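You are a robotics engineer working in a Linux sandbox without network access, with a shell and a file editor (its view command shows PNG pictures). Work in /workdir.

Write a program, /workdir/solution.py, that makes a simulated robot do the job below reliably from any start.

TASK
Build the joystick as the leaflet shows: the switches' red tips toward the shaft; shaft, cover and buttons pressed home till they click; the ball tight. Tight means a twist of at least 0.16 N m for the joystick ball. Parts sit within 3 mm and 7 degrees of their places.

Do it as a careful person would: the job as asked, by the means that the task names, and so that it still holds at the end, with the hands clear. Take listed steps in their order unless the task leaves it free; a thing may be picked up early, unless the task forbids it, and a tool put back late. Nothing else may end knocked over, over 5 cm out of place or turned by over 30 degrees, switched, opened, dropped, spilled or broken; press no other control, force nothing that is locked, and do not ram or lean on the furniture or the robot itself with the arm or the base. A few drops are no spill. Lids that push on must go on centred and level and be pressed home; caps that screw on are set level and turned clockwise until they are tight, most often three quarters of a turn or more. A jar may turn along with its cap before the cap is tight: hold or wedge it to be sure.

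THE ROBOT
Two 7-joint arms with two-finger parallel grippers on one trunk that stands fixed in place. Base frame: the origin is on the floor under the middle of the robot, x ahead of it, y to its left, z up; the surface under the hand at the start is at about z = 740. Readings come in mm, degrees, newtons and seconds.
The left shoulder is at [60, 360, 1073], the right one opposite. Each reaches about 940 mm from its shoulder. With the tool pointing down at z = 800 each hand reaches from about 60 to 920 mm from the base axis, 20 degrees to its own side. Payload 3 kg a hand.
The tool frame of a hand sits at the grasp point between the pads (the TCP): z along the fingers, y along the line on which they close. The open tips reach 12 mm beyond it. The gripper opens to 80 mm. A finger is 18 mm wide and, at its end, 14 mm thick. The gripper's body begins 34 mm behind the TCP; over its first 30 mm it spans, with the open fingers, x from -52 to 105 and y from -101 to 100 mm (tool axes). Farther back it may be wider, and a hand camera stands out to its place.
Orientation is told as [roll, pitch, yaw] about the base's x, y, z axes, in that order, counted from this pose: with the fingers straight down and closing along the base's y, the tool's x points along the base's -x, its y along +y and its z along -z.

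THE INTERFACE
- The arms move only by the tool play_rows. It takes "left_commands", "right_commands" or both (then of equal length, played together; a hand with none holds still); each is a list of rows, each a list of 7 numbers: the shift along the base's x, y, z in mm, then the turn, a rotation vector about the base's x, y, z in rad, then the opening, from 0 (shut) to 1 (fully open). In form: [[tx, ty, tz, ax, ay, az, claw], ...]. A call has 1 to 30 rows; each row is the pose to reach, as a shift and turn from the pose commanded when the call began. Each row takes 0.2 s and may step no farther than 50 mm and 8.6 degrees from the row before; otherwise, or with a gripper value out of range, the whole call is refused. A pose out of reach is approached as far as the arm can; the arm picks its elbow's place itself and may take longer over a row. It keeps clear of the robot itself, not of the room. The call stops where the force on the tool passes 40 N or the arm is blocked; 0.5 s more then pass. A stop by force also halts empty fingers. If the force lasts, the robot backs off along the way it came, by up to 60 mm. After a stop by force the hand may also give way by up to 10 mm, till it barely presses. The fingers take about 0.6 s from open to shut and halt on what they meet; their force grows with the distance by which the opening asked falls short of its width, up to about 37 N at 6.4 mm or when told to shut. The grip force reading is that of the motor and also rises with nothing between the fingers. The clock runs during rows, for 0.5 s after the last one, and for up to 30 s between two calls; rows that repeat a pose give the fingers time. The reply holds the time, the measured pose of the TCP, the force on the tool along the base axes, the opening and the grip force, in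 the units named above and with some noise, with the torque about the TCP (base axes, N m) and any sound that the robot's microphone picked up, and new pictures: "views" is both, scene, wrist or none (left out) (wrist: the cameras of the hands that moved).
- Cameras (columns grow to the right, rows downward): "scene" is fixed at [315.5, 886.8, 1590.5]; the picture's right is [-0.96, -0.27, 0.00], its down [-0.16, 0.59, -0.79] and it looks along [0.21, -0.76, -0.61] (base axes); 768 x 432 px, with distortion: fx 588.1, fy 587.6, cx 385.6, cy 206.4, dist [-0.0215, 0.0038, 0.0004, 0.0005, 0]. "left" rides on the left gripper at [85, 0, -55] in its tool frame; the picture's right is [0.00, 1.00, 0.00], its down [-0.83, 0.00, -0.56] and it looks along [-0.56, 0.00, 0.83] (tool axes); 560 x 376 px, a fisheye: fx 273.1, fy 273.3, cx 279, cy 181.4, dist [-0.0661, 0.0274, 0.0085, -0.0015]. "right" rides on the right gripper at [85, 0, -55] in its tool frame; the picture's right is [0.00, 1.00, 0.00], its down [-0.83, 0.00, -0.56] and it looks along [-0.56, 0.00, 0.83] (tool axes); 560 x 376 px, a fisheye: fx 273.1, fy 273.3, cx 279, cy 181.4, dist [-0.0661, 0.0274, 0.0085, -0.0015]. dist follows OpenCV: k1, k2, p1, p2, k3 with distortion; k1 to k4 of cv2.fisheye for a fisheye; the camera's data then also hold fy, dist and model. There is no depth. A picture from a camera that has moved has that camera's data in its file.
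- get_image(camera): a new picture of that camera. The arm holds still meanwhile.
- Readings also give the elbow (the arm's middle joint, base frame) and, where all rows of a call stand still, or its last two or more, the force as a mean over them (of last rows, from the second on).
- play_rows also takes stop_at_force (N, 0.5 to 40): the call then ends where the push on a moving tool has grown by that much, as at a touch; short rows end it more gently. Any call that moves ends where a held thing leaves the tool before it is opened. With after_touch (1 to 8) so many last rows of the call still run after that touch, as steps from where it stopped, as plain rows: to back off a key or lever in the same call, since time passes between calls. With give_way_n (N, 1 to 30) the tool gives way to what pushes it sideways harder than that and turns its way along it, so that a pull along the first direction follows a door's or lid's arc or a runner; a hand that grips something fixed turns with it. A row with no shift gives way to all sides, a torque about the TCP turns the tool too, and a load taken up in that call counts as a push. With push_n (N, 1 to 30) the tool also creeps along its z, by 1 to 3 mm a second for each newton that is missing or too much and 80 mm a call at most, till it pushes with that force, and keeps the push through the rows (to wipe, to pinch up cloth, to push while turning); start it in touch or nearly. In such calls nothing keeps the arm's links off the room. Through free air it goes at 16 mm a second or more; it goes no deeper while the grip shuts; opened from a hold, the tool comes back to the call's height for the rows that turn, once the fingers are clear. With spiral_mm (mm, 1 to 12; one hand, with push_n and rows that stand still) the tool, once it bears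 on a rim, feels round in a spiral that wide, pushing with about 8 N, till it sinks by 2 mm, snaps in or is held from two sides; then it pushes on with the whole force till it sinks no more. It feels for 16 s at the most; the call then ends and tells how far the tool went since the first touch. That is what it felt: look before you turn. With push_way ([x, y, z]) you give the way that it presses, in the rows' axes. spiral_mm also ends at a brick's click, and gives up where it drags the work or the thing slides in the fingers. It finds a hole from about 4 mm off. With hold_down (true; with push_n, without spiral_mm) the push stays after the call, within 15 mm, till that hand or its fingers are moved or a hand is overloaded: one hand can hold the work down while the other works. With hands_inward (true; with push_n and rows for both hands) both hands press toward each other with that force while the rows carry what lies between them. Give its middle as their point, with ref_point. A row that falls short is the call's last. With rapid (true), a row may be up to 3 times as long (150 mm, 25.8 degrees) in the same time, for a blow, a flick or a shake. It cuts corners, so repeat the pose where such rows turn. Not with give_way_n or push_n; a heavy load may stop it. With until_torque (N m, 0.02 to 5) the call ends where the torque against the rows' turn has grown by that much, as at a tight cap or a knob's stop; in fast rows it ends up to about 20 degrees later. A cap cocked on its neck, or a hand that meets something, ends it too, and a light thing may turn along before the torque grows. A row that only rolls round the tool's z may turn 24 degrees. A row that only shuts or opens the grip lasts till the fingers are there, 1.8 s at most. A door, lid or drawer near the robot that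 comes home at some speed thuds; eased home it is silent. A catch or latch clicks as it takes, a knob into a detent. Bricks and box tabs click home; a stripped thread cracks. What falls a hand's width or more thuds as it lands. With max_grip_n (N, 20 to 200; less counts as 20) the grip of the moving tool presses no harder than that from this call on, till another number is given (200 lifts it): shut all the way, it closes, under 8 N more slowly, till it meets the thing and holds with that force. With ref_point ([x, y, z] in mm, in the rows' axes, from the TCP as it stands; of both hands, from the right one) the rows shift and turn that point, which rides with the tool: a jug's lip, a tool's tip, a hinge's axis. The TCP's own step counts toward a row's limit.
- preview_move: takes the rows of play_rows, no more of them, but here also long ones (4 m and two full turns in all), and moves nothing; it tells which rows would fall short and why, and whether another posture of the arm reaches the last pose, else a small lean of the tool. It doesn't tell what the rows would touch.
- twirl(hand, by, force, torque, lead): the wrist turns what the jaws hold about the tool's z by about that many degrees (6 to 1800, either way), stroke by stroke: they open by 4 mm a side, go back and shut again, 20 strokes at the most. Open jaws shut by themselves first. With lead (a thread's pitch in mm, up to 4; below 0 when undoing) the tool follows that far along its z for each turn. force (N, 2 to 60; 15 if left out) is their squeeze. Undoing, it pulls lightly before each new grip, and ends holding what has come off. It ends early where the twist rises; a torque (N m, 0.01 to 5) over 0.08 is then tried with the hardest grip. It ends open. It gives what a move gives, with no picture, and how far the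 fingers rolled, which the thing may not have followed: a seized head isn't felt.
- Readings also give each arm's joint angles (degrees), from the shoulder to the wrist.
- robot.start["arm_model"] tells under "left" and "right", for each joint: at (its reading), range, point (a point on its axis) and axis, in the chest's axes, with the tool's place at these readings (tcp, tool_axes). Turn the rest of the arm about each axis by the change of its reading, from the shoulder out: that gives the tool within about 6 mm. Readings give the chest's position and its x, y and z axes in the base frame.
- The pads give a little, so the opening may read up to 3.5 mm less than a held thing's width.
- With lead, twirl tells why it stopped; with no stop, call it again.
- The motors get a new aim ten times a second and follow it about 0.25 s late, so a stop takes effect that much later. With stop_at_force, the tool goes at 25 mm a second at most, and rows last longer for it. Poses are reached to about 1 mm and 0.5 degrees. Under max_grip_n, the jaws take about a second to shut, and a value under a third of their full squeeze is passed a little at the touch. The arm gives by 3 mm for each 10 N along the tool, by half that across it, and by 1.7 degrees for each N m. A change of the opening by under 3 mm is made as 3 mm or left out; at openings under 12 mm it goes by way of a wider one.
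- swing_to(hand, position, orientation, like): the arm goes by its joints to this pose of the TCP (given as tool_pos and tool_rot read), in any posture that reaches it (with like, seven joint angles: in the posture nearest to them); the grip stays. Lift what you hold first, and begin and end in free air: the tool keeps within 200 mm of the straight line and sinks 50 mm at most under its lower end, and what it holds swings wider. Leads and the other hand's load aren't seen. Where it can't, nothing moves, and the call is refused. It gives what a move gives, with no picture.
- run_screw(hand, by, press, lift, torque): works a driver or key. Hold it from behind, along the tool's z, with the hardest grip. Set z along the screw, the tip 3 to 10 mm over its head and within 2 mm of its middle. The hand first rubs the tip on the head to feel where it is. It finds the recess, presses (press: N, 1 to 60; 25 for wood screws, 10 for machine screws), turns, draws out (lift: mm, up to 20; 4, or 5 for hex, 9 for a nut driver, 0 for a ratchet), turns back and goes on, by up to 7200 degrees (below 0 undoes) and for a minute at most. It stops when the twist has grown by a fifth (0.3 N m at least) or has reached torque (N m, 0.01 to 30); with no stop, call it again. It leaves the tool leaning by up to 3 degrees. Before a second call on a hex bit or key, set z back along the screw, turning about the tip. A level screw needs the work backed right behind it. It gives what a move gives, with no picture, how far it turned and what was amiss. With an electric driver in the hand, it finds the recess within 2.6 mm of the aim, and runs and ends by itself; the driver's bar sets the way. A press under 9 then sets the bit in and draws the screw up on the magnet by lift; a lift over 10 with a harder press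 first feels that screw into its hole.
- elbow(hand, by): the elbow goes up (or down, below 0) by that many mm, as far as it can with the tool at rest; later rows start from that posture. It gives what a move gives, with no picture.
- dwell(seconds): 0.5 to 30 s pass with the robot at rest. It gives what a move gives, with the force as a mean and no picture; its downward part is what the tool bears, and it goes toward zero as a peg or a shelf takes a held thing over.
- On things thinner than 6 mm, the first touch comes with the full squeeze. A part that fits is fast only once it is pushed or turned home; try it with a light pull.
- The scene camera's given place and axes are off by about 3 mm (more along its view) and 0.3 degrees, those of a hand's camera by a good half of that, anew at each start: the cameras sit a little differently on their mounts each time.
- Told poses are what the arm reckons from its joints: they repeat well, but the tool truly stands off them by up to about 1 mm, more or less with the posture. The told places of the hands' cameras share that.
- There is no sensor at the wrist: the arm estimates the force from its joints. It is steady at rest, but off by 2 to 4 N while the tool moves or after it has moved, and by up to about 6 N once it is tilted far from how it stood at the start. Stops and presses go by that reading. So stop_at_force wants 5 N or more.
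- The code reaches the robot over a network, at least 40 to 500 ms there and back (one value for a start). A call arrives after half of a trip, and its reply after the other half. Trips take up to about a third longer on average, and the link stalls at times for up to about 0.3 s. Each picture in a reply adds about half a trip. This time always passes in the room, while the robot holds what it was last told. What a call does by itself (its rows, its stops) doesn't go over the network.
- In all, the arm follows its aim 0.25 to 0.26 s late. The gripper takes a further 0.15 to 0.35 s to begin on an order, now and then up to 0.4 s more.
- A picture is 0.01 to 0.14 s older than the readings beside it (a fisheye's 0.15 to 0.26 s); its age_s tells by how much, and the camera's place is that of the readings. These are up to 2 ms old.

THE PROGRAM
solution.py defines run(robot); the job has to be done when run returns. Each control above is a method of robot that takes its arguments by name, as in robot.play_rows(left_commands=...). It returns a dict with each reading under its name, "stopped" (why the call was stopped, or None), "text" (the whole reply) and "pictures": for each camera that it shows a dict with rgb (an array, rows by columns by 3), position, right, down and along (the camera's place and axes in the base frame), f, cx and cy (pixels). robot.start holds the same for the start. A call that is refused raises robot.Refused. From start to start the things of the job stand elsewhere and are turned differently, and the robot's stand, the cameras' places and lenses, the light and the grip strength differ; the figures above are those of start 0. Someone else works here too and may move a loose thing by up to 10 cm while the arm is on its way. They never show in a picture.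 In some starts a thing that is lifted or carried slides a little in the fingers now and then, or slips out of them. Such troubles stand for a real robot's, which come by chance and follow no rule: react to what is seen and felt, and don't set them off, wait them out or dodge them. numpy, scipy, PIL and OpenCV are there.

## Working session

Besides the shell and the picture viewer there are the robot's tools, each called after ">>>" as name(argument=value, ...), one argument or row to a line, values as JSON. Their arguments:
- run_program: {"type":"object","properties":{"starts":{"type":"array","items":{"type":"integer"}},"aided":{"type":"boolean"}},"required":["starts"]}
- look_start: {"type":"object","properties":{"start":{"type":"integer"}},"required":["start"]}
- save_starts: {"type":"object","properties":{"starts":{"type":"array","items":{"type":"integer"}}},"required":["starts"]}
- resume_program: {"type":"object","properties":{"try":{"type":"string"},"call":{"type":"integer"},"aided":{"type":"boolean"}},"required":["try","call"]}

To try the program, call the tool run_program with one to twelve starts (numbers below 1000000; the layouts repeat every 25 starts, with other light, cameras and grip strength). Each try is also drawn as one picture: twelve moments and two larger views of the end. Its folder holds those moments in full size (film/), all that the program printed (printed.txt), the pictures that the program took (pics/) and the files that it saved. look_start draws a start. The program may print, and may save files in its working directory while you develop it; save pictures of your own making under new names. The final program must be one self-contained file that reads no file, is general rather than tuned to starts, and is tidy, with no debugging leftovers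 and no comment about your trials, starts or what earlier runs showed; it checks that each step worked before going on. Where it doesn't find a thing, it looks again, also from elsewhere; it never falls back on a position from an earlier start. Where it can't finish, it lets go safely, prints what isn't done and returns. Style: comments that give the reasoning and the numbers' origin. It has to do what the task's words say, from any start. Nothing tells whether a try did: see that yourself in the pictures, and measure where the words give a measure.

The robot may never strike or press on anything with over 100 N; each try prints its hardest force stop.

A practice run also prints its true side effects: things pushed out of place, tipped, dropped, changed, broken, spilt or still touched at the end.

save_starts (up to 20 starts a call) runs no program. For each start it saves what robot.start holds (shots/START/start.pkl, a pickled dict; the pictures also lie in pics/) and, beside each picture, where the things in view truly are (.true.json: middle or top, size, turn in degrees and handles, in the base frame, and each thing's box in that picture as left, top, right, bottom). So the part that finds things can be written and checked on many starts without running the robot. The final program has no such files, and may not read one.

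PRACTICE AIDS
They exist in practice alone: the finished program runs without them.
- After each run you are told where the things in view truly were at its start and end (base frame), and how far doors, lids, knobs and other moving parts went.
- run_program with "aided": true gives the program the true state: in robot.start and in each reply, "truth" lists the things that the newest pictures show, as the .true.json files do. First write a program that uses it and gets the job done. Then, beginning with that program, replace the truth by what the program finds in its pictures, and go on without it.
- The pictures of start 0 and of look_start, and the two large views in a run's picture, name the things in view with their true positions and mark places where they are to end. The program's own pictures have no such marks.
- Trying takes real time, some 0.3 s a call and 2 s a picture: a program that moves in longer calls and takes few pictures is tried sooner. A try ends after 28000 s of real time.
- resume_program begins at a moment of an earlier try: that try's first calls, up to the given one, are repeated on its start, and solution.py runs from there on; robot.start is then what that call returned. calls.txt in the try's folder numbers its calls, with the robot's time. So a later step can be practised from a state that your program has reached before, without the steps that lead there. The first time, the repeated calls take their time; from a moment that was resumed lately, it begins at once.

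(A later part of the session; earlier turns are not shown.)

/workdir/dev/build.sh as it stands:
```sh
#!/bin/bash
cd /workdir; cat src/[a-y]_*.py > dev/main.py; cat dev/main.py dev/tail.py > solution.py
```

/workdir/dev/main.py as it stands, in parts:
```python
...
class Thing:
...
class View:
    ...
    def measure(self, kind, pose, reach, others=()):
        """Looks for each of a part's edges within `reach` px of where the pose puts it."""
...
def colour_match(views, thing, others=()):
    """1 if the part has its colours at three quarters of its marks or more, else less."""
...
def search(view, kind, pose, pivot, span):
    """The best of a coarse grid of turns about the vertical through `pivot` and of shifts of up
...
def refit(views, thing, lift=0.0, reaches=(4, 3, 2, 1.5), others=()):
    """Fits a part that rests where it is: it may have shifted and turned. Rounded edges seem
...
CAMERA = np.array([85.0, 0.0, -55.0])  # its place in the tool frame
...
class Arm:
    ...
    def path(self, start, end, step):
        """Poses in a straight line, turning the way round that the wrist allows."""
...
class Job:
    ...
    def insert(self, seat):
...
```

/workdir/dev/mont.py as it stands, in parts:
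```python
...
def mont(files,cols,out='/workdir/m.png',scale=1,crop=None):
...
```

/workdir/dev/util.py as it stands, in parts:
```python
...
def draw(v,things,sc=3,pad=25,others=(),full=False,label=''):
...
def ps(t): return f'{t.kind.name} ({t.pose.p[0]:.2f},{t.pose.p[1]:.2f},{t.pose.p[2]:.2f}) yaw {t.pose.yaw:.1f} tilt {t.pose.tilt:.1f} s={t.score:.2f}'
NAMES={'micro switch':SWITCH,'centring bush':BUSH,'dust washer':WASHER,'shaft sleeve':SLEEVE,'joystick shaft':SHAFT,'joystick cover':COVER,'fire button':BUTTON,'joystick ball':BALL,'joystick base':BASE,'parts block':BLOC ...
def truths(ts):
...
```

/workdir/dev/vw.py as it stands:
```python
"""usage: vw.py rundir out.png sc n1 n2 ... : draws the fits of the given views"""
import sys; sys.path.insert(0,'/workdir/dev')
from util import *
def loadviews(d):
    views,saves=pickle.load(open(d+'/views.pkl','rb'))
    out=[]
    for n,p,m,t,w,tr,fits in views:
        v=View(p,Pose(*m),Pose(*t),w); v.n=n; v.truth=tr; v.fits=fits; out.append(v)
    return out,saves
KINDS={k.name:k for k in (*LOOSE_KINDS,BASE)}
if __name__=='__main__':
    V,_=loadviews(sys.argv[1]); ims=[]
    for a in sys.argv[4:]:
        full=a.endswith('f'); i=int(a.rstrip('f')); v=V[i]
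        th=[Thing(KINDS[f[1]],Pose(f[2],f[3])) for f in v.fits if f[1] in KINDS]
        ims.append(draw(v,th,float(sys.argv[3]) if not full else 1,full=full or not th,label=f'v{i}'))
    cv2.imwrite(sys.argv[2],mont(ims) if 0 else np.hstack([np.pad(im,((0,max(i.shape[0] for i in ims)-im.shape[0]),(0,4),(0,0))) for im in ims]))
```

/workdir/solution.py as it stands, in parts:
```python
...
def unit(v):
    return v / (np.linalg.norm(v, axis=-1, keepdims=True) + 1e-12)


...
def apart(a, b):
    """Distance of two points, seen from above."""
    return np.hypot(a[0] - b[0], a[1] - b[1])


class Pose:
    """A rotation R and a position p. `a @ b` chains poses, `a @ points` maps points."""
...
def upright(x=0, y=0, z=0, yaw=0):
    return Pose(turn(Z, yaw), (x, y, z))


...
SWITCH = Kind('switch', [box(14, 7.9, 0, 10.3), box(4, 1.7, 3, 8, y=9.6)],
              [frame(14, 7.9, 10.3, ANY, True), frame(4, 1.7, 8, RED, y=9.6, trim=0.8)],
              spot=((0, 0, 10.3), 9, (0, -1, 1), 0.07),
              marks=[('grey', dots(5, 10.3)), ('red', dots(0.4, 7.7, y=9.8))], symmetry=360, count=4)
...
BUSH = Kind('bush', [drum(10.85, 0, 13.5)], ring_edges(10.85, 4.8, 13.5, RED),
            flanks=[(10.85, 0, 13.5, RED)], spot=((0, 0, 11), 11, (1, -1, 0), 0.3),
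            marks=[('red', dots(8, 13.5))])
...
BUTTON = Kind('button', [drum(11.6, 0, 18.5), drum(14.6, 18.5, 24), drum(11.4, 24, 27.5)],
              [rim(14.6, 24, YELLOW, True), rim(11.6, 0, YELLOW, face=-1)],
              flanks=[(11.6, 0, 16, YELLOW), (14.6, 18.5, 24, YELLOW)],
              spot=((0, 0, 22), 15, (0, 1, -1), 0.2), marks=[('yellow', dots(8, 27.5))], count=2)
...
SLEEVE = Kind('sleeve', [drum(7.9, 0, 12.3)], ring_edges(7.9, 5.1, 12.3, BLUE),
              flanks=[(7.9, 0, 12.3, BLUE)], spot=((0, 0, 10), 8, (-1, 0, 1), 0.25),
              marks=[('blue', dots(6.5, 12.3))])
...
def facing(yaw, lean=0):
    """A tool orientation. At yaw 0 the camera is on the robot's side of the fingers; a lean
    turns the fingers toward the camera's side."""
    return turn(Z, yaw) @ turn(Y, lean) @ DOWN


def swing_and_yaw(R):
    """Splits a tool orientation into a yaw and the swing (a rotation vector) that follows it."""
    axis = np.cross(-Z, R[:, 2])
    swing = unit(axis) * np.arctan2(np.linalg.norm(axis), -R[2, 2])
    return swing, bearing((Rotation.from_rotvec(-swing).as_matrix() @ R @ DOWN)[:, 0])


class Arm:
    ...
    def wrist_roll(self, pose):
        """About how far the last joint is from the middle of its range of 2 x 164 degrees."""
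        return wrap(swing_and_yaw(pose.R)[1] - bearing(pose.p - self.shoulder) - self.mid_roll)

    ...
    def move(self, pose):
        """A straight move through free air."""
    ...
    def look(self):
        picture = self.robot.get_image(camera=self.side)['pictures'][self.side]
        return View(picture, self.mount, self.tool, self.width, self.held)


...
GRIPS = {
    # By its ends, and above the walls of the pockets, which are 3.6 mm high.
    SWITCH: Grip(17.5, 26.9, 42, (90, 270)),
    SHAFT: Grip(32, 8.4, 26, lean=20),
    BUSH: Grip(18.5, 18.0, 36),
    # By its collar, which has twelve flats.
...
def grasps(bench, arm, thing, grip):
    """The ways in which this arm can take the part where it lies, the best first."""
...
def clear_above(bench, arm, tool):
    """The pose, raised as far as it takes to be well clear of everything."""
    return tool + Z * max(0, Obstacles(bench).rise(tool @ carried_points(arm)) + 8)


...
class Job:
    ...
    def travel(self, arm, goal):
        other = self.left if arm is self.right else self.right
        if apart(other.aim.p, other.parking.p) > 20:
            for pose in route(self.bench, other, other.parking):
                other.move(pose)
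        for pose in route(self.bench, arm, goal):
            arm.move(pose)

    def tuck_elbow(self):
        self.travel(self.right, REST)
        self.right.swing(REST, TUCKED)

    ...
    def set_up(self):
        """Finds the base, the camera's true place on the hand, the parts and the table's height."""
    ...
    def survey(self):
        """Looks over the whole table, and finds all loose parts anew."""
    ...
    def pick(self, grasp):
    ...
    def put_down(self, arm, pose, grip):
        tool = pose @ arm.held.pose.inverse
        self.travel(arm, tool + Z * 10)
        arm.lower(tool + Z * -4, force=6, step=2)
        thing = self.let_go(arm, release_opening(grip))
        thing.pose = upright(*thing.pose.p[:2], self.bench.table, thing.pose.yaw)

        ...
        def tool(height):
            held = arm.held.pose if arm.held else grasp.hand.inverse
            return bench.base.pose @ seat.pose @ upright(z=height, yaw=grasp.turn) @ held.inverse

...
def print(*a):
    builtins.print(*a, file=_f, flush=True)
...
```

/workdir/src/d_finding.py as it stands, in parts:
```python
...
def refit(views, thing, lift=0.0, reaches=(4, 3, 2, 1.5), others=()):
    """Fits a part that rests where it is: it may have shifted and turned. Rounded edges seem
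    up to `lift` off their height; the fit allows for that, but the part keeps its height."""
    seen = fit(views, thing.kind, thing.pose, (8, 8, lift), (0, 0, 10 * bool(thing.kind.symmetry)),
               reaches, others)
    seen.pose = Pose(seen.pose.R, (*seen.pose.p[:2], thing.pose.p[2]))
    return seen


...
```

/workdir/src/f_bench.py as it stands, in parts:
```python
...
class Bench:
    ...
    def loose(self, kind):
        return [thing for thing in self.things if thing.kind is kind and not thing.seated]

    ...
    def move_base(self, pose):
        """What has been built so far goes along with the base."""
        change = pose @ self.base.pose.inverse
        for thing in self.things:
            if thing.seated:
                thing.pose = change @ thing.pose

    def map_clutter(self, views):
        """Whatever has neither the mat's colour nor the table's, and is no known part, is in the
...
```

```bash
cd /workdir; python - <<'EOF'
p='/workdir/src/d_finding.py'; s=open(p).read()
s=s.replace("""    seen.pose = Pose(seen.pose.R, (*seen.pose.p[:2], thing.pose.p[2]))
""","""    seen.pose = Pose(Rotation.from_matrix(seen.pose.R).as_matrix(), (*seen.pose.p[:2], thing.pose.p[2]))
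""")
open(p,'w').write(s)
p='/workdir/src/f_bench.py'; s=open(p).read()
s=s.replace("""            if thing.seated:
                thing.pose = change @ thing.pose
""","""            if thing.seated:
                moved = change @ thing.pose
                thing.pose = upright(*moved.p, moved.yaw)
""")
open(p,'w').write(s)
EOF
dev/build.sh; cat >> solution.py <<'EOF'

def _run(robot):
    import random
    job = Job(robot); job.set_up(); arm = job.right; b = job.bench
    conds = [(SWITCH, 17.5), (SWITCH, 14.0), (BUSH, 18.5), (SWITCH, 16.0), (BUTTON, 32.5), (SLEEVE, 17)]
    random.Random(int(b.base.pose.p[0] * 100)).shuffle(conds)
    job.tuck_elbow()
    for n in range(24):
        kind, h = conds[n % len(conds)]
        grip = copy(GRIPS[kind]); grip.height = h; grip.floor = 1.5
        gs = [g for t in b.loose(kind) for g in grasps(b, arm, t, grip)[:1] if g.lean == 0]
        if not gs: continue
        g = max(gs, key=lambda g: g.merit - apart(g.thing.pose.p, (550, -300)) / 200)
        def true():
            arm.look()
            c = (arm.tool @ arm.held.pose) @ kind.middle
            ts = [t for t in _state['truth'] if np.linalg.norm(np.array(t['centre']) - c) < 15]
            return (arm.tool.inverse @ np.array(ts[0]['centre'])).round(0).tolist() + [ts[0]['tilt']] if ts else None
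        try:
            job.pick(g); pose = g.thing.pose; a = true(); t0 = _state['clock']
            start = arm.aim
            far = Pose(facing(swing_and_yaw(start.R)[1] - 60 * np.sign(arm.wrist_roll(start))), start.p + Z * 45 + 130 * unit((np.array([600, -250, 0]) - start.p) * (1, 1, 0)))
            job.travel(arm, clear_above(b, arm, far))
            job.travel(arm, start + Z * 15)
            print('CYCLE', n, kind.name, h, a, true(), t0)
            job.put_down(arm, pose, grip)
        except Trouble as e:
            print('CYCLE', n, kind.name, h, 'FAIL', str(e)[:90], _state['clock'])
            arm.held = None
            arm.move(arm.aim + Z * max(0, b.table + 130 - arm.aim.p[2]))
            job.tuck_elbow(); job.survey()
            print('   now', [(t['name'], t['centre'], t['tilt']) for v in _views[-7:] for t in v[5] or [] if t.get('tilt', 0) > 5 and t['name'] in ('micro switch', 'centring bush', 'fire button', 'shaft sleeve')][:3])
            job.tuck_elbow()
EOF
```

```text
(no output)
```

>>> run_program(
  starts=[1,26,0,4,6,8],
  aided=true,
)

```text
start 1: the program ran to its end; ended at 861 s after 539 calls; force stops 0; side effects: none; picture: runs/022_start1/film.png
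truly, at the start (base frame, mm): micro switch middle [497.0, -432.0, 745.0], turned -42.0 degrees; micro switch middle [754.0, -389.0, 745.0], turned 109.0 degrees; micro switch middle [547.0, -528.0, 745.0], turned -7.0 degrees; micro switch middle [458.0, -178.0, 745.0], turned 8.0 degrees; centring bush middle [450.0, -436.0, 747.0], turned -112.0 degrees; dust washer middle [634.0, -423.0, 752.0], turned -97.0 degrees; shaft sleeve middle [531.0, -270.0, 746.0], turned 155.0 degrees; joystick shaft middle [641.0, -360.0, 777.0], turned -97.0 degrees; joystick cover middle [724.0, -32.0, 763.0], turned 25.0 degrees; fire button middle [516.0, -72.0, 754.0], turned 101.0 degrees; fire button middle [584.0, 98.0, 754.0], turned -107.0 degrees; joystick ball middle [472.0, -302.0, 756.0], turned 70.0 degrees; joystick base middle [630.0, -230.0, 750.0], turned -90.0 degrees; blue adapter middle [600.0, 175.0, 748.0], turned -98.0 degrees; white kit box right front ear middle [510.0, 252.0, 741.0], turned to -0.0 degrees (shut 90.0, open 0.0); screw tin middle [695.0, 175.0, 750.0], turned -70.0 degrees
truly, at the end (base frame, mm): micro switch middle [502.0, -437.0, 745.0], turned -41.0 degrees; micro switch middle [754.0, -389.0, 745.0], turned 109.0 degrees; micro switch middle [547.0, -528.0, 745.0], turned -7.0 degrees; micro switch middle [461.0, -177.0, 745.0], turned 7.0 degrees; centring bush middle [447.0, -435.0, 747.0], turned -93.0 degrees; dust washer middle [634.0, -423.0, 752.0], turned -97.0 degrees; shaft sleeve middle [531.0, -270.0, 746.0], turned 155.0 degrees; joystick shaft middle [641.0, -360.0, 777.0], turned -97.0 degrees; joystick cover middle [724.0, -32.0, 763.0], turned 25.0 degrees; fire button middle [515.0, -72.0, 754.0], turned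 101.0 degrees; fire button middle [584.0, 98.0, 754.0], turned -107.0 degrees; joystick ball middle [472.0, -302.0, 756.0], turned 70.0 degrees; joystick base middle [630.0, -230.0, 750.0], turned -90.0 degrees; blue adapter middle [600.0, 175.0, 748.0], turned -98.0 degrees; screw tin middle [695.0, 175.0, 750.0], turned -70.0 degrees; white kit box right front ear middle [510.0, 252.0, 741.0], turned to -0.0 degrees (shut 90.0, open 0.0)
truly, parts that move: white kit box right front ear turns from 90 (shut) to 0 (open) degrees: -0 at the start, -0 to -0 on the way, -0 at the end; white kit box inner wall turns from 90 (shut) to 0 (open) degrees: 0 at the start, 0 to 0 on the way, 0 at the end; white kit box wall top turns from 90 (shut) to 0 (open) degrees: -0 at the start, -0 to -0 on the way, -0 at the end; white kit box front wall turns from 90 (shut) to 0 (open) degrees: -0 at the start, -0 to -0 on the way, -0 at the end; white kit box left front ear turns from 90 (shut) to 0 (open) degrees: -0 at the start, -0 to -0 on the way, -0 at the end; white kit box right side turns from 90 (shut) to 0 (open) degrees: 0 at the start, 0 to 0 on the way, 0 at the end
CYCLE 23 button 32.5 [0.0, 0.0, 18.0, 1] [1.0, 1.0, 18.0, 1] 845.4
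clock 861 real 1312 cpu 89

start 26: the program ran to its end; ended at 789 s after 523 calls; force stops 0; side effects: none; picture: runs/022_start26/film.png
truly, at the start (base frame, mm): micro switch middle [496.0, -432.0, 745.0], turned -42.0 degrees; micro switch middle [754.0, -390.0, 745.0], turned 109.0 degrees; micro switch middle [547.0, -528.0, 745.0], turned -7.0 degrees; micro switch middle [458.0, -178.0, 745.0], turned 8.0 degrees; centring bush middle [450.0, -436.0, 747.0], turned -112.0 degrees; dust washer middle [633.0, -423.0, 752.0], turned -97.0 degrees; shaft sleeve middle [531.0, -270.0, 746.0], turned 155.0 degrees; joystick shaft middle [641.0, -361.0, 777.0], turned -97.0 degrees; joystick cover middle [724.0, -32.0, 763.0], turned 25.0 degrees; fire button middle [516.0, -72.0, 754.0], turned 101.0 degrees; fire button middle [584.0, 98.0, 754.0], turned -107.0 degrees; joystick ball middle [472.0, -302.0, 756.0], turned 70.0 degrees; parts block middle [637.0, -392.0, 745.0], turned -97.0 degrees; blue adapter middle [600.0, 175.0, 748.0], turned -98.0 degrees; joystick base middle [630.0, -230.0, 750.0], turned -90.0 degrees; screw tin middle [695.0, 175.0, 750.0], turned -70.0 degrees
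truly, at the end (base frame, mm): micro switch middle [514.0, -408.0, 745.0], turned -57.0 degrees; micro switch middle [754.0, -390.0, 745.0], turned 109.0 degrees; micro switch middle [547.0, -528.0, 745.0], turned -7.0 degrees; micro switch middle [458.0, -178.0, 745.0], turned 8.0 degrees; centring bush middle [425.0, -396.0, 747.0], turned -94.0 degrees; dust washer middle [633.0, -423.0, 752.0], turned -97.0 degrees; shaft sleeve middle [532.0, -271.0, 746.0], turned 136.0 degrees; joystick shaft middle [641.0, -361.0, 777.0], turned -97.0 degrees; joystick cover middle [724.0, -32.0, 763.0], turned 25.0 degrees; fire button middle [516.0, -71.0, 754.0], turned 101.0 degrees; fire button middle [584.0, 98.0, 754.0], turned -107.0 degrees; joystick ball middle [472.0, -302.0, 756.0], turned 70.0 degrees; parts block middle [637.0, -392.0, 745.0], turned -97.0 degrees; joystick base middle [630.0, -230.0, 750.0], turned -90.0 degrees; white kit box inner wall middle [463.0, 360.0, 741.0], turned to 0.0 degrees (shut 90.0, open 0.0); white kit box wall top middle [488.0, 360.0, 741.0], turned to -0.0 degrees (shut 90.0, open 0.0)
truly, parts that move: white kit box inner wall turns from 90 (shut) to 0 (open) degrees: 0 at the start, 0 to 0 on the way, 0 at the end; white kit box wall top turns from 90 (shut) to 0 (open) degrees: -0 at the start, -0 to -0 on the way, -0 at the end; white kit box front wall turns from 90 (shut) to 0 (open) degrees: -0 at the start, -0 to -0 on the way, -0 at the end; white kit box left front ear turns from 90 (shut) to 0 (open) degrees: -0 at the start, -0 to -0 on the way, -0 at the end; white kit box right side turns from 90 (shut) to 0 (open) degrees: 0 at the start, 0 to 0 on the way, 0 at the end; white kit box right front ear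 turns from 90 (shut) to 0 (open) degrees: -0 at the start, -0 to -0 on the way, -0 at the end
CYCLE 23 switch 14.0 [-2.0, -1.0, 8.0, 0] [-1.0, -1.0, 8.0, 0] 770.5
clock 788 real 1229 cpu 67

start 0: the program ran to its end; ended at 858 s after 551 calls; force stops 0; side effects: none; picture: runs/022_start0/film.png
truly, at the start (base frame, mm): micro switch middle [641.0, -324.0, 745.0], turned 133.0 degrees; micro switch middle [498.0, -168.0, 745.0], turned -47.0 degrees; micro switch middle [612.0, 77.0, 745.0], turned -50.0 degrees; micro switch middle [747.0, -156.0, 745.0], turned 49.0 degrees; centring bush middle [774.0, -78.0, 747.0], turned -137.0 degrees; dust washer middle [702.0, -324.0, 752.0], turned -108.0 degrees; shaft sleeve middle [535.0, -407.0, 746.0], turned 177.0 degrees; joystick shaft middle [721.0, -264.0, 777.0], turned -108.0 degrees; joystick cover middle [757.0, 111.0, 763.0], turned 81.0 degrees; fire button middle [605.0, 16.0, 754.0], turned -77.0 degrees; fire button middle [536.0, 125.0, 754.0], turned 123.0 degrees; joystick ball middle [562.0, 214.0, 756.0], turned 61.0 degrees; blue adapter middle [600.0, 275.0, 748.0], turned -98.0 degrees; parts block middle [712.0, -294.0, 745.0], turned -108.0 degrees; screw tin middle [695.0, 275.0, 750.0], turned -70.0 degrees; joystick base middle [630.0, -130.0, 750.0], turned -90.0 degrees
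truly, at the end (base frame, mm): micro switch middle [641.0, -324.0, 745.0], turned 133.0 degrees; micro switch middle [617.0, -256.0, 745.0], turned -19.0 degrees; micro switch middle [612.0, 77.0, 745.0], turned -50.0 degrees; micro switch middle [747.0, -156.0, 745.0], turned 49.0 degrees; centring bush middle [774.0, -77.0, 747.0], turned -134.0 degrees; dust washer middle [702.0, -324.0, 752.0], turned -108.0 degrees; shaft sleeve middle [535.0, -407.0, 746.0], turned 179.0 degrees; joystick shaft middle [721.0, -264.0, 777.0], turned -108.0 degrees; joystick cover middle [757.0, 111.0, 763.0], turned 81.0 degrees; fire button middle [605.0, 16.0, 754.0], turned -77.0 degrees; fire button middle [536.0, 125.0, 754.0], turned 123.0 degrees; joystick ball middle [562.0, 214.0, 756.0], turned 61.0 degrees; joystick base middle [630.0, -130.0, 750.0], turned -90.0 degrees; parts block middle [712.0, -294.0, 745.0], turned -108.0 degrees; white kit box inner wall middle [463.0, 460.0, 741.0], turned to 0.0 degrees (shut 90.0, open 0.0); white kit box wall top middle [487.0, 460.0, 741.0], turned to -0.0 degrees (shut 90.0, open 0.0)
truly, parts that move: white kit box inner wall turns from 90 (shut) to 0 (open) degrees: 0 at the start, 0 to 0 on the way, 0 at the end; white kit box wall top turns from 90 (shut) to 0 (open) degrees: -0 at the start, -0 to -0 on the way, -0 at the end; white kit box right front ear turns from 90 (shut) to 0 (open) degrees: -0 at the start, -0 to -0 on the way, -0 at the end; white kit box front wall turns from 90 (shut) to 0 (open) degrees: -0 at the start, -0 to -0 on the way, -0 at the end; white kit box right side turns from 90 (shut) to 0 (open) degrees: 0 at the start, 0 to 0 on the way, 0 at the end
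   now []
clock 858 real 1274 cpu 126

start 4: the program ran to its end; ended at 732 s after 497 calls; force stops 0; side effects: none; picture: runs/022_start4/film.png
truly, at the start (base frame, mm): micro switch middle [582.0, -174.0, 745.0], turned -47.0 degrees; micro switch middle [540.0, -76.0, 745.0], turned 116.0 degrees; micro switch middle [809.0, -383.0, 745.0], turned 120.0 degrees; micro switch middle [585.0, -251.0, 745.0], turned -137.0 degrees; centring bush middle [553.0, -308.0, 747.0], turned 143.0 degrees; dust washer middle [629.0, -470.0, 752.0], turned -113.0 degrees; shaft sleeve middle [524.0, -432.0, 746.0], turned 165.0 degrees; joystick shaft middle [653.0, -412.0, 777.0], turned -113.0 degrees; joystick cover middle [727.0, 2.0, 763.0], turned -90.0 degrees; fire button middle [495.0, 39.0, 754.0], turned -5.0 degrees; fire button middle [488.0, -54.0, 754.0], turned -138.0 degrees; joystick ball middle [506.0, -148.0, 756.0], turned -139.0 degrees; blue adapter middle [650.0, 175.0, 748.0], turned -98.0 degrees; joystick base middle [680.0, -230.0, 750.0], turned -90.0 degrees; screw tin middle [745.0, 175.0, 750.0], turned -70.0 degrees; white kit box right front ear middle [560.0, 252.0, 741.0], turned to -0.0 degrees (shut 90.0, open 0.0)
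truly, at the end (base frame, mm): micro switch middle [583.0, -174.0, 745.0], turned -48.0 degrees; micro switch middle [540.0, -76.0, 745.0], turned 116.0 degrees; micro switch middle [809.0, -383.0, 745.0], turned 120.0 degrees; micro switch middle [714.0, -239.0, 760.0], turned -139.0 degrees; centring bush middle [553.0, -307.0, 747.0], turned 140.0 degrees; dust washer middle [629.0, -470.0, 752.0], turned -113.0 degrees; shaft sleeve middle [529.0, -418.0, 746.0], turned -178.0 degrees; joystick shaft middle [653.0, -412.0, 777.0], turned -113.0 degrees; joystick cover middle [727.0, 2.0, 763.0], turned -90.0 degrees; fire button middle [495.0, 39.0, 754.0], turned -5.0 degrees; fire button middle [489.0, -53.0, 754.0], turned -138.0 degrees; joystick ball middle [506.0, -232.0, 756.0], turned -140.0 degrees; joystick base middle [680.0, -230.0, 750.0], turned -90.0 degrees; parts block middle [641.0, -441.0, 745.0], turned -113.0 degrees; blue adapter middle [650.0, 175.0, 748.0], turned -98.0 degrees; white kit box inner wall middle [513.0, 360.0, 741.0], turned to 0.0 degrees (shut 90.0, open 0.0)
truly, parts that move: white kit box right front ear turns from 90 (shut) to 0 (open) degrees: -0 at the start, -0 to -0 on the way, -0 at the end; white kit box inner wall turns from 90 (shut) to 0 (open) degrees: 0 at the start, 0 to 0 on the way, 0 at the end; white kit box wall top turns from 90 (shut) to 0 (open) degrees: -0 at the start, -0 to -0 on the way, -0 at the end; white kit box front wall turns from 90 (shut) to 0 (open) degrees: -0 at the start, -0 to -0 on the way, -0 at the end; white kit box left front ear turns from 90 (shut) to 0 (open) degrees: -0 at the start, -0 to -0 on the way, -0 at the end; white kit box right side turns from 90 (shut) to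 0 (open) degrees: 0 at the start, 0 to 0 on the way, 0 at the end
CYCLE 23 switch 14.0 [-0.0, 1.0, 9.0, 0] [0.0, 0.0, 9.0, 0] 717.8
clock 732 real 1181 cpu 119

start 6: the program ran to its end; ended at 757 s after 516 calls; force stops 0; side effects: none; picture: runs/022_start6/film.png
truly, at the start (base frame, mm): micro switch middle [417.0, -83.0, 745.0], turned -117.0 degrees; micro switch middle [526.0, -281.0, 745.0], turned -54.0 degrees; micro switch middle [766.0, -305.0, 745.0], turned 173.0 degrees; micro switch middle [714.0, -340.0, 745.0], turned -67.0 degrees; centring bush middle [791.0, -201.0, 747.0], turned 1.0 degrees; dust washer middle [638.0, -447.0, 752.0], turned -74.0 degrees; shaft sleeve middle [499.0, -228.0, 746.0], turned 25.0 degrees; joystick shaft middle [621.0, -386.0, 777.0], turned -74.0 degrees; joystick cover middle [560.0, 36.0, 763.0], turned 94.0 degrees; fire button middle [440.0, 30.0, 754.0], turned 134.0 degrees; fire button middle [483.0, -432.0, 754.0], turned 51.0 degrees; joystick ball middle [681.0, -87.0, 756.0], turned -1.0 degrees; blue adapter middle [600.0, 175.0, 748.0], turned -98.0 degrees; screw tin middle [695.0, 175.0, 750.0], turned -70.0 degrees; white kit box right front ear middle [510.0, 252.0, 741.0], turned to -0.0 degrees (shut 90.0, open 0.0); white kit box right side middle [608.0, 252.0, 741.0], turned to 0.0 degrees (shut 90.0, open 0.0)
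truly, at the end (base frame, mm): micro switch middle [417.0, -83.0, 745.0], turned -117.0 degrees; micro switch middle [528.0, -281.0, 745.0], turned -53.0 degrees; micro switch middle [766.0, -305.0, 745.0], turned 173.0 degrees; micro switch middle [714.0, -340.0, 745.0], turned -67.0 degrees; centring bush middle [792.0, -202.0, 747.0], turned 0.0 degrees; dust washer middle [638.0, -447.0, 752.0], turned -74.0 degrees; shaft sleeve middle [498.0, -228.0, 746.0], turned 26.0 degrees; joystick shaft middle [621.0, -386.0, 777.0], turned -74.0 degrees; joystick cover middle [560.0, 36.0, 763.0], turned 94.0 degrees; fire button middle [440.0, 30.0, 754.0], turned 134.0 degrees; fire button middle [484.0, -432.0, 754.0], turned 51.0 degrees; joystick ball middle [681.0, -87.0, 756.0], turned -1.0 degrees; joystick base middle [630.0, -230.0, 750.0], turned -90.0 degrees; parts block middle [630.0, -416.0, 745.0], turned -74.0 degrees; white kit box inner wall middle [463.0, 360.0, 741.0], turned to 0.0 degrees (shut 90.0, open 0.0); white kit box wall top middle [488.0, 360.0, 741.0], turned to -0.0 degrees (shut 90.0, open 0.0)
truly, parts that move: white kit box right front ear turns from 90 (shut) to 0 (open) degrees: -0 at the start, -0 to -0 on the way, -0 at the end; white kit box right side turns from 90 (shut) to 0 (open) degrees: 0 at the start, 0 to 0 on the way, 0 at the end; white kit box inner wall turns from 90 (shut) to 0 (open) degrees: 0 at the start, 0 to 0 on the way, 0 at the end; white kit box wall top turns from 90 (shut) to 0 (open) degrees: -0 at the start, -0 to -0 on the way, -0 at the end; white kit box front wall turns from 90 (shut) to 0 (open) degrees: -0 at the start, -0 to -0 on the way, -0 at the end; white kit box left front ear turns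 from 90 (shut) to 0 (open) degrees: -0 at the start, -0 to -0 on the way, -0 at the end
CYCLE 23 switch 14.0 [-1.0, 0.0, 8.0, 0] [-2.0, -1.0, 8.0, 0] 739.3
clock 757 real 1114 cpu 40

start 8: the program ran to its end; ended at 780 s after 535 calls; force stops 0; side effects: none; picture: runs/022_start8/film.png
truly, at the start (base frame, mm): micro switch middle [646.0, -295.0, 745.0], turned 118.0 degrees; micro switch middle [454.0, -183.0, 745.0], turned -57.0 degrees; micro switch middle [778.0, -397.0, 745.0], turned 151.0 degrees; micro switch middle [468.0, -471.0, 745.0], turned 1.0 degrees; centring bush middle [503.0, -387.0, 747.0], turned -26.0 degrees; dust washer middle [582.0, -416.0, 752.0], turned -103.0 degrees; shaft sleeve middle [710.0, -383.0, 746.0], turned -17.0 degrees; joystick shaft middle [596.0, -355.0, 777.0], turned -103.0 degrees; joystick cover middle [700.0, 11.0, 763.0], turned -165.0 degrees; fire button middle [502.0, 84.0, 754.0], turned -149.0 degrees; fire button middle [473.0, -6.0, 754.0], turned 2.0 degrees; joystick ball middle [518.0, -89.0, 756.0], turned 50.0 degrees; joystick base middle [630.0, -180.0, 750.0], turned -90.0 degrees; parts block middle [589.0, -385.0, 745.0], turned -103.0 degrees; blue adapter middle [600.0, 225.0, 748.0], turned -98.0 degrees; screw tin middle [695.0, 225.0, 750.0], turned -70.0 degrees
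truly, at the end (base frame, mm): micro switch middle [669.0, -342.0, 745.0], turned 118.0 degrees; micro switch middle [457.0, -185.0, 745.0], turned -58.0 degrees; micro switch middle [778.0, -397.0, 745.0], turned 151.0 degrees; micro switch middle [468.0, -471.0, 745.0], turned 1.0 degrees; centring bush middle [503.0, -387.0, 747.0], turned -29.0 degrees; dust washer middle [582.0, -416.0, 752.0], turned -103.0 degrees; shaft sleeve middle [710.0, -385.0, 746.0], turned -20.0 degrees; joystick shaft middle [596.0, -355.0, 777.0], turned -103.0 degrees; joystick cover middle [700.0, 11.0, 763.0], turned -165.0 degrees; fire button middle [502.0, 84.0, 754.0], turned -149.0 degrees; fire button middle [474.0, -5.0, 754.0], turned 2.0 degrees; joystick ball middle [518.0, -89.0, 756.0], turned 50.0 degrees; parts block middle [589.0, -385.0, 745.0], turned -103.0 degrees; joystick base middle [630.0, -180.0, 750.0], turned -90.0 degrees; leaflet middle [948.0, -149.0, 873.0], turned -80.0 degrees; white kit box inner wall middle [463.0, 410.0, 741.0], turned to 0.0 degrees (shut 90.0, open 0.0)
truly, parts that move: white kit box inner wall turns from 90 (shut) to 0 (open) degrees: 0 at the start, 0 to 0 on the way, 0 at the end; white kit box wall top turns from 90 (shut) to 0 (open) degrees: -0 at the start, -0 to -0 on the way, -0 at the end; white kit box front wall turns from 90 (shut) to 0 (open) degrees: -0 at the start, -0 to -0 on the way, -0 at the end; white kit box right front ear turns from 90 (shut) to 0 (open) degrees: -0 at the start, -0 to -0 on the way, -0 at the end; white kit box right side turns from 90 (shut) to 0 (open) degrees: 0 at the start, 0 to 0 on the way, 0 at the end
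CYCLE 23 sleeve 17 [1.0, -1.0, 12.0, 0] [1.0, 0.0, 11.0, 0] 764.7
clock 780 real 1215 cpu 91
```

```bash
cd /workdir; cat > /tmp/b.py <<'EOF'
import glob,re,ast
for d in sorted(glob.glob('runs/022_*')):
    out=[]
    for l in open(d+'/log.txt'):
        if l.startswith('CYCLE'):
            w=l.split()
            if 'FAIL' in l: out.append(f'{w[1]}:{w[2][:3]}{w[3]}:'+('DROP' if 'held' in l else l[l.index('FAIL')+5:][:38]))
            else:
                m=re.findall(r'\[.*?\]|None',l); a,b=[ast.literal_eval(x) for x in m]
                if a is None or b is None: out.append(f'{w[1]}:{w[2][:3]}:?')
                elif abs(b[2]-a[2])>=2 or abs(b[0]-a[0])>=3 or b[3]>2: out.append(f'{w[1]}:{w[2][:3]}{w[3]}:slide dx{b[0]-a[0]:.0f} dz{b[2]-a[2]:.0f} t{b[3]}')
        elif l.startswith('   now [(') : out.append(l.strip()[:80])
    print(d,out)
EOF
python /tmp/b.py
```

```text
runs/022_start0 ['5:bus18.5:the bush is no longer where it was 220', '8:swi16.0:DROP', '22:swi14.0:DROP', '23:bus18.5:the bush is no longer where it was 808']
runs/022_start1 ['2:swi16.0:DROP', '9:swi14.0:slide dx0 dz3 t0', '12:bus18.5:DROP']
runs/022_start26 ['7:swi16.0:DROP', '17:swi14.0:slide dx0 dz4 t0', '21:but32.5:slide dx0 dz2 t1']
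runs/022_start4 ['1:sle17:DROP', '4:but32.5:the button is no longer where it was 2', '6:swi16.0:DROP', '22:but32.5:the button is no longer where it was 6']
runs/022_start6 ['2:swi16.0:slide dx1 dz2 t0']
runs/022_start8 ['10:but32.5:the button is no longer where it was 3', '20:bus18.5:the bush is no longer where it was 649']
```

```bash
cd /workdir; cat > dev/drops.py <<'EOF'
import sys,re,ast,numpy as np
for d in sys.argv[1:]:
    L=[]
    for l in open(d+'/calls.log'):
        m=re.match(r'(\d+) (\w+) (\w) ([\d.]+) (\[.*?\]) (\[.*?\]) ([\d.]+)',l)
        if m: L.append((int(m[1]),float(m[4]),np.array(ast.literal_eval(m[5])),float(m[7]),l))
    for i,c in enumerate(L):
        if 'left the tool' in c[4]:
            j=i-1
            while L[j-1][3]-L[j][3]<1.5: j-=1
            dist=sum(np.linalg.norm(L[k+1][2]-L[k][2]) for k in range(j,i))
            print(d[5:],'#',c[0],'w',L[j][3],'calls',i-j,'dt %.1f'%(c[1]-L[j][1]),'dist %.0f'%dist,'rise %.0f'%(c[2][2]-L[j][2][2]),re.search(r'row \d+',c[4])[0],'thud' if 'thud' in c[4] else '')
EOF
python dev/drops.py runs/02[012]_*; grep -B3 "no longer" runs/022_start{0,4,8}/log.txt | grep again | cut -c1-130
```

```text
021_start1 # 100 w 26.7 calls 2 dt 3.8 dist 103 rise 38 row 6 
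021_start1 # 155 w 26.7 calls 1 dt 2.0 dist 38 rise 38 row 4 
021_start1 # 190 w 26.7 calls 2 dt 4.5 dist 114 rise 38 row 10 
021_start26 # 117 w 26.9 calls 2 dt 3.9 dist 79 rise 39 row 6 
022_start0 # 209 w 27.2 calls 2 dt 4.5 dist 153 rise 44 row 10 
022_start0 # 506 w 27.2 calls 2 dt 3.7 dist 104 rise 39 row 6 
022_start1 # 88 w 27.0 calls 3 dt 8.0 dist 290 rise 27 row 10 
022_start1 # 301 w 7.8 calls 1 dt 0.6 dist 1 rise -1 row 1 
022_start26 # 186 w 27.0 calls 2 dt 3.8 dist 87 rise 35 row 5 
022_start26 # 382 w 15.0 calls 7 dt 11.3 dist 312 rise 10 row 1 
022_start4 # 69 w 15.0 calls 2 dt 2.8 dist 69 rise 36 row 4 
022_start4 # 188 w 27.2 calls 2 dt 4.4 dist 161 rise 45 row 10 
runs/022_start0/log.txt- 219 v37 again bush(773.7,-75.9,740.3 y0.0 t0.0 s0.73) d [-0.02, 1.38, 0.0] [0.0, 0.0, 0.0]
runs/022_start0/log.txt- 221 v38 again bush(773.8,-76.1,740.3 y0.0 t0.0 s0.28) d [0.13, -0.22, 0.0] [0.0, 0.0, 0.0]
runs/022_start0/log.txt- 807 v143 again bush(772.5,-77.3,740.3 y0.0 t0.0 s0.88) d [-1.21, -1.44, 0.0] [0.0, 0.0, 0.0]
runs/022_start0/log.txt- 809 v144 again bush(773.7,-76.5,740.3 y0.0 t0.0 s0.35) d [1.12, 0.8, 0.0] [0.0, 0.0, 0.0]
runs/022_start4/log.txt- 220 v38 again button(488.1,-52.8,740.3 y0.0 t0.0 s0.82) d [0.42, 0.5, 0.0] [0.0, 0.0, 0.0]
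runs/022_start4/log.txt- 221 v39 again button(488.1,-52.9,740.3 y0.0 t0.0 s0.40) d [0.01, -0.02, 0.0] [0.0, 0.0, 0.0]
runs/022_start4/log.txt- 662 v123 again button(488.4,-52.6,740.3 y-0.2 t0.0 s0.82) d [-1.38, 0.06, 0.0] [0.0, 0.0, 0.0]
runs/022_start4/log.txt- 663 v124 again button(488.8,-53.6,740.3 y-0.2 t0.0 s0.30) d [0.44, -0.97, 0.0] [0.0, 0.0, 0.0]
runs/022_start8/log.txt- 353 v62 again button(472.3,-5.4,740.5 y0.1 t0.0 s0.77) d [-0.2, 0.06, 0.0] [0.0, 0.0, 0.0]
runs/022_start8/log.txt- 355 v63 again button(473.6,-5.6,740.5 y0.1 t0.0 s0.44) d [1.3, -0.16, 0.0] [0.0, 0.0, 0.0]
runs/022_start8/log.txt- 648 v116 again bush(503.6,-386.6,740.5 y0.1 t0.0 s0.69) d [0.59, 0.41, 0.0] [0.0, 0.0, 0.0]
runs/022_start8/log.txt- 649 v117 again bush(503.5,-387.3,740.5 y0.1 t0.0 s0.44) d [-0.09, -0.78, 0.0] [0.0, 0.0, 0.0]
```

```bash
cd /workdir; grep "^29[5-9] \|^30[0-2] " runs/022_start1/calls.log | sed 's/E \[.*\] {/{/' | cut -c1-200; grep "^3\(79\|8[0-3]\) " runs/022_start26/calls.log | sed 's/E \[.*\] {/{/'| cut -c1-200; cat > /tmp/a.py <<'EOF'
import sys; sys.path.insert(0,'/workdir/dev')
from vw import *
ims=[]
for d,ns in (('022_start0',(38,144)),('022_start4',(39,124)),('022_start8',(63,117))):
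    V,_=loadviews('runs/'+d)
    for i in ns:
        v=V[i]; f=v.fits[-1]; t=Thing(KINDS[f[1]],Pose(f[2],f[3]))
        e=[w.measure(t.kind,t.pose,1.5) for w in (V[i-1],v)]
        print(d,i,f[4],[round(colour_match([w],t),2) for w in (V[i-1],v)],[round(np.mean(x.clear*(abs(x.miss)<1)),2) for x in e],[len(x.miss) for x in e])
        ims+= [draw(V[i-1],[t],2.5,pad=12),draw(v,[t],2.5,pad=12)]
mont(ims,6)
EOF
python /tmp/a.py
```

```text
295 play_rows r 489.1 [449.4, -437.1, 787.4] [0.0, -0.1, -0.2] 18.3 [-0.7, -0.7, 0.9] [0.06, -0.07, -0.09] {} None []
296 play_rows r 491.8 [531.7, -335.7, 803.9] [-0.1, -0.1, 59.9] 18.3 [0.7, -0.8, -0.4] [0.16, -0.01, -0.11] {} None []
297 play_rows r 494.7 [449.5, -436.3, 781.4] [-0.1, 0.4, 0.1] 18.3 [-0.8, -0.6, -0.1] [0.24, -0.1, 0.01] {} None []
298 play_rows r 495.6 [449.6, -436.0, 773.8] [0.0, -0.1, -0.4] 18.3 [-0.6, -1.3, -0.3] [0.19, -0.11, 0.03] {} None []
300 play_rows r 497.0 [450.1, -437.3, 770.8] [0.0, -0.1, -0.4] 7.8 [-1.2, -0.5, -0.2] [0.14, -0.19, -0.08] {} None []
301 play_rows r 497.6 [449.9, -437.0, 769.6] [0.0, -0.1, -0.3] 0.0 [-1.5, -0.9, -0.7] [0.1, -0.26, -0.12] {} stopped in row 1 (right hand): the held thing left the tool; the commanded pose is now the 
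302 play_rows r 499.3 [449.5, -437.2, 870.4] [-0.1, -0.1, -0.4] 0.0 [0.2, -1.5, -0.1] [0.31, -0.02, 0.11] {} None []
380 play_rows r 588.6 [532.6, -269.0, 769.7] [-0.1, -0.1, 0.2] 15.0 [-0.5, -1.1, 0.6] [0.14, 0.01, 0.05] {} None []
381 play_rows r 589.5 [533.3, -269.6, 767.3] [-0.1, -0.1, 0.2] 14.9 [0.4, -1.4, 0.9] [0.22, 0.06, -0.12] {} None []
382 play_rows r 590.0 [533.2, -269.7, 767.2] [-0.1, -0.1, 0.2] 0.0 [0.4, -1.2, 0.9] [0.18, 0.05, -0.12] {'stop_at_force': 6} stopped in row 1 (right hand): the held thing left the tool; the commanded 
383 play_rows r 591.8 [533.2, -269.7, 767.2] [-0.1, -0.1, 0.2] 23.0 [0.4, -1.2, 1.0] [0.19, 0.05, -0.11] {} None []
022_start0 38 0.28333333 [1.0, 1.0] [np.float32(0.58), np.float32(0.23)] [60, 60]
022_start0 144 0.35185185 [1.0, 1.0] [np.float32(0.27), np.float32(0.32)] [48, 60]
022_start4 39 0.40495867 [1.0, 1.0] [np.float32(0.86), np.float32(0.1)] [51, 70]
022_start4 124 0.29752067 [1.0, 1.0] [np.float32(0.24), np.float32(0.27)] [51, 70]
022_start8 63 0.44262296 [1.0, 1.0] [np.float32(0.21), np.float32(0.61)] [52, 70]
022_start8 117 0.44444445 [1.0, 1.0] [np.float32(0.23), np.float32(0.57)] [48, 60]
```

View /workdir/m.png

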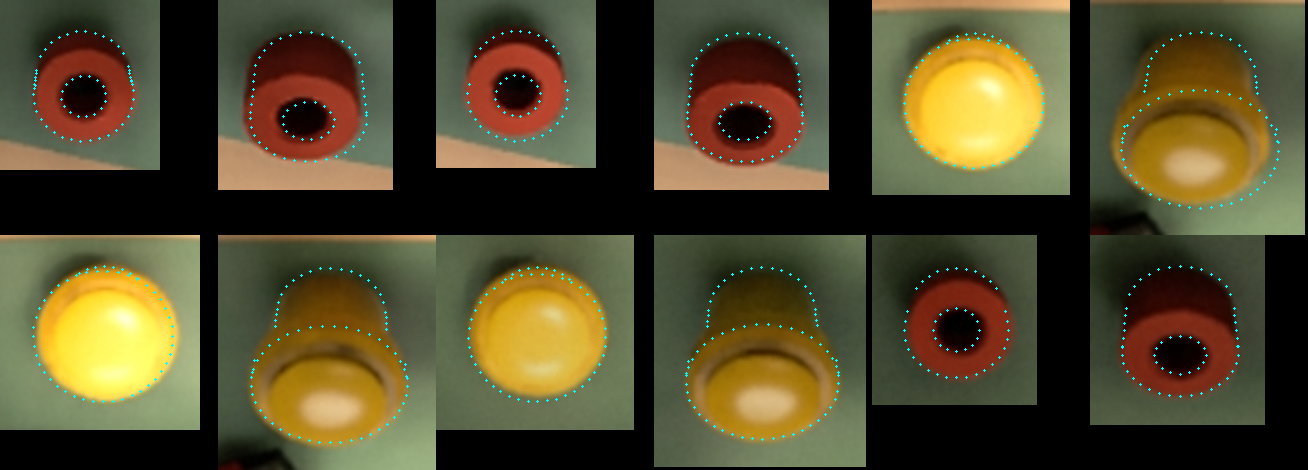

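```bash
cd /workdir; cat > /tmp/a.py <<'EOF'
import sys; sys.path.insert(0,'/workdir/dev')
from vw import *
for d,ns in (('022_start0',(37,38,143,144)),('022_start4',(38,39,123,124)),('022_start8',(62,63,116,117))):
    V,_=loadviews('runs/'+d)
    raw=pickle.load(open('runs/'+d+'/views.pkl','rb'))[0]
    D=np.array([v.told.p-v.tool@CAMERA for v in V]); 
    print(d,'rms',D.std(0).round(2),'max',abs(D).max(0).round(2), raw[5][1].keys() if d=='022_start0' else '')
    for i in ns:
        v=V[i]; f=v.fits[-1]; t=Thing(KINDS[f[1]],Pose(f[2],f[3])); s=refit([v],t,0,(7,5,3,2,1.5))
        tr=[x['centre'] for x in v.truth if apart(x['centre'],t.pose.p)<8]
        print('  ',i,D[i].round(2),raw[i][1].get('age_s'),ps(s),tr,v.tool.p,round(swing_and_yaw(v.tool.R)[1]))
EOF
python /tmp/a.py
```

```text
022_start0 rms [0.22 0.25 0.27] max [1.1  0.75 1.37] dict_keys(['position', 'right', 'down', 'along', 'f', 'cx', 'cy', 'fy', 'dist', 'model', 'age_s', 'rgb'])
   37 [-0.24 -0.72 -0.2 ] 0.251 bush (773.75,-75.83,740.30) yaw 0.0 tilt 0.0 s=0.77 [[774.0, -78.0, 747.0]] [802.7 -70.2 834.2] 15
   38 [-0.09  0.17  0.55] 0.231 bush (773.66,-77.45,740.30) yaw 0.0 tilt 0.0 s=0.70 [[774.0, -78.0, 747.0]] [773.4 -76.8 790.5] 15
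   143 [-0.36 -0.12 -0.25] 0.225 bush (772.55,-77.28,740.30) yaw 0.0 tilt 0.0 s=0.88 [[774.0, -77.0, 747.0]] [803.1 -69.9 834.4] 15
   144 [-0.3  0.6  1.1] 0.227 bush (774.61,-76.35,740.30) yaw 0.0 tilt 0.0 s=0.60 [[774.0, -77.0, 747.0]] [772.9 -77.4 791. ] 15
022_start4 rms [0.2  0.22 0.22] max [0.56 0.65 1.4 ] 
   38 [0.2  0.41 0.7 ] 0.24 button (488.12,-52.85,740.30) yaw 0.0 tilt 0.0 s=0.82 [[488.0, -54.0, 754.0]] [532.4 -52.9 848.3] 0
   39 [0.2  0.   0.65] 0.251 button (487.02,-54.62,740.30) yaw 0.0 tilt 0.0 s=0.53 [[488.0, -54.0, 754.0]] [488.  -53.  804.3] 0
   123 [-0.01  0.36  0.4 ] 0.248 button (488.36,-52.59,740.30) yaw -0.2 tilt 0.0 s=0.84 [[489.0, -53.0, 754.0]] [534.2 -53.  848.1] 0
   124 [0.39 0.01 0.95] 0.246 button (489.48,-53.83,740.30) yaw -0.2 tilt 0.0 s=0.56 [[489.0, -53.0, 754.0]] [487.9 -52.9 804.5] 0
022_start8 rms [0.19 0.28 0.23] max [0.85 1.49 1.4 ] 
   62 [-0.61  0.19  0.55] 0.224 button (472.21,-5.39,740.50) yaw 0.1 tilt 0.0 s=0.75 [[473.0, -5.0, 754.0]] [517.5  -5.  848.4] 0
   63 [-0.5  -0.16  1.25] 0.221 button (473.92,-5.54,740.50) yaw 0.1 tilt 0.0 s=0.64 [[473.0, -5.0, 754.0]] [472.8  -5.6 804.5] 0
   116 [0.01 0.39 1.3 ] 0.213 bush (503.67,-386.56,740.50) yaw 0.1 tilt 0.0 s=0.71 [[503.0, -387.0, 747.0]] [ 547.8 -387.2  833.7] 0
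   117 [-0.3  -0.46  0.75] 0.198 bush (503.68,-387.48,740.50) yaw 0.1 tilt 0.0 s=0.60 [[503.0, -387.0, 747.0]] [ 503.7 -386.5  791.3] 0
```

```bash
cd /workdir; cat > dev/mover.py <<'EOF'
import sys; sys.path.insert(0,'/workdir/dev')
from vw import *
for d in sys.argv[1:]:
    V,_=loadviews(d); last={}
    for i,v in enumerate(V):
        for t in v.truth or []:
            if t['name'] in ('micro switch','fire button') or t['name'].startswith('white kit'): continue
            k=t['name']; c=np.array(t['centre'])
            if k in last and np.linalg.norm(c-last[k][0])>12 and abs(c[2]-last[k][0][2])<2 and v.tool is not None and apart(c,v.tool.p)>6:
                print(d[5:],k,last[k][0],'->',c,'views',last[k][1],i,'hand',V[last[k][1]].tool.p,v.tool.p)
            last[k]=(c,i)
EOF
python dev/mover.py runs/02[12]_*; cat > /tmp/a.py <<'EOF'
import sys; sys.path.insert(0,'/workdir/dev')
from vw import *
V,_=loadviews('runs/022_start8'); prev=None
for i,v in enumerate(V):
    for t in v.truth or []:
        if t['name']=='micro switch' and apart(t['centre'],(655,-320))<40 and t['centre']!=prev: print(i,t['centre'],V[i-1].tool.p,v.tool.p); prev=t['centre']
EOF
python /tmp/a.py
```

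```text
022_start26 centring bush [ 450. -436.  747.] -> [ 424. -395.  747.] views 48 49 hand [ 496.6 -432.3  787.7] [ 496.9 -433.1  756.4]
022_start4 shaft sleeve [ 524. -432.  746.] -> [ 528. -420.  746.] views 20 21 hand [ 525.  -431.9  757.4] [621.6   8.6 969. ]
022_start4 joystick ball [ 506. -148.  756.] -> [ 506. -232.  756.] views 37 38 hand [ 553.3 -307.6  773.7] [532.4 -52.9 848.3]
0 [646.0, -295.0, 745.0] [ 711.3 -383.9  772.7] [ 551.2 -180.  1048.5]
42 [669.0, -342.0, 745.0] [ 711.3 -383.4  773.1] [ 492.  -160.8  830.8]
```

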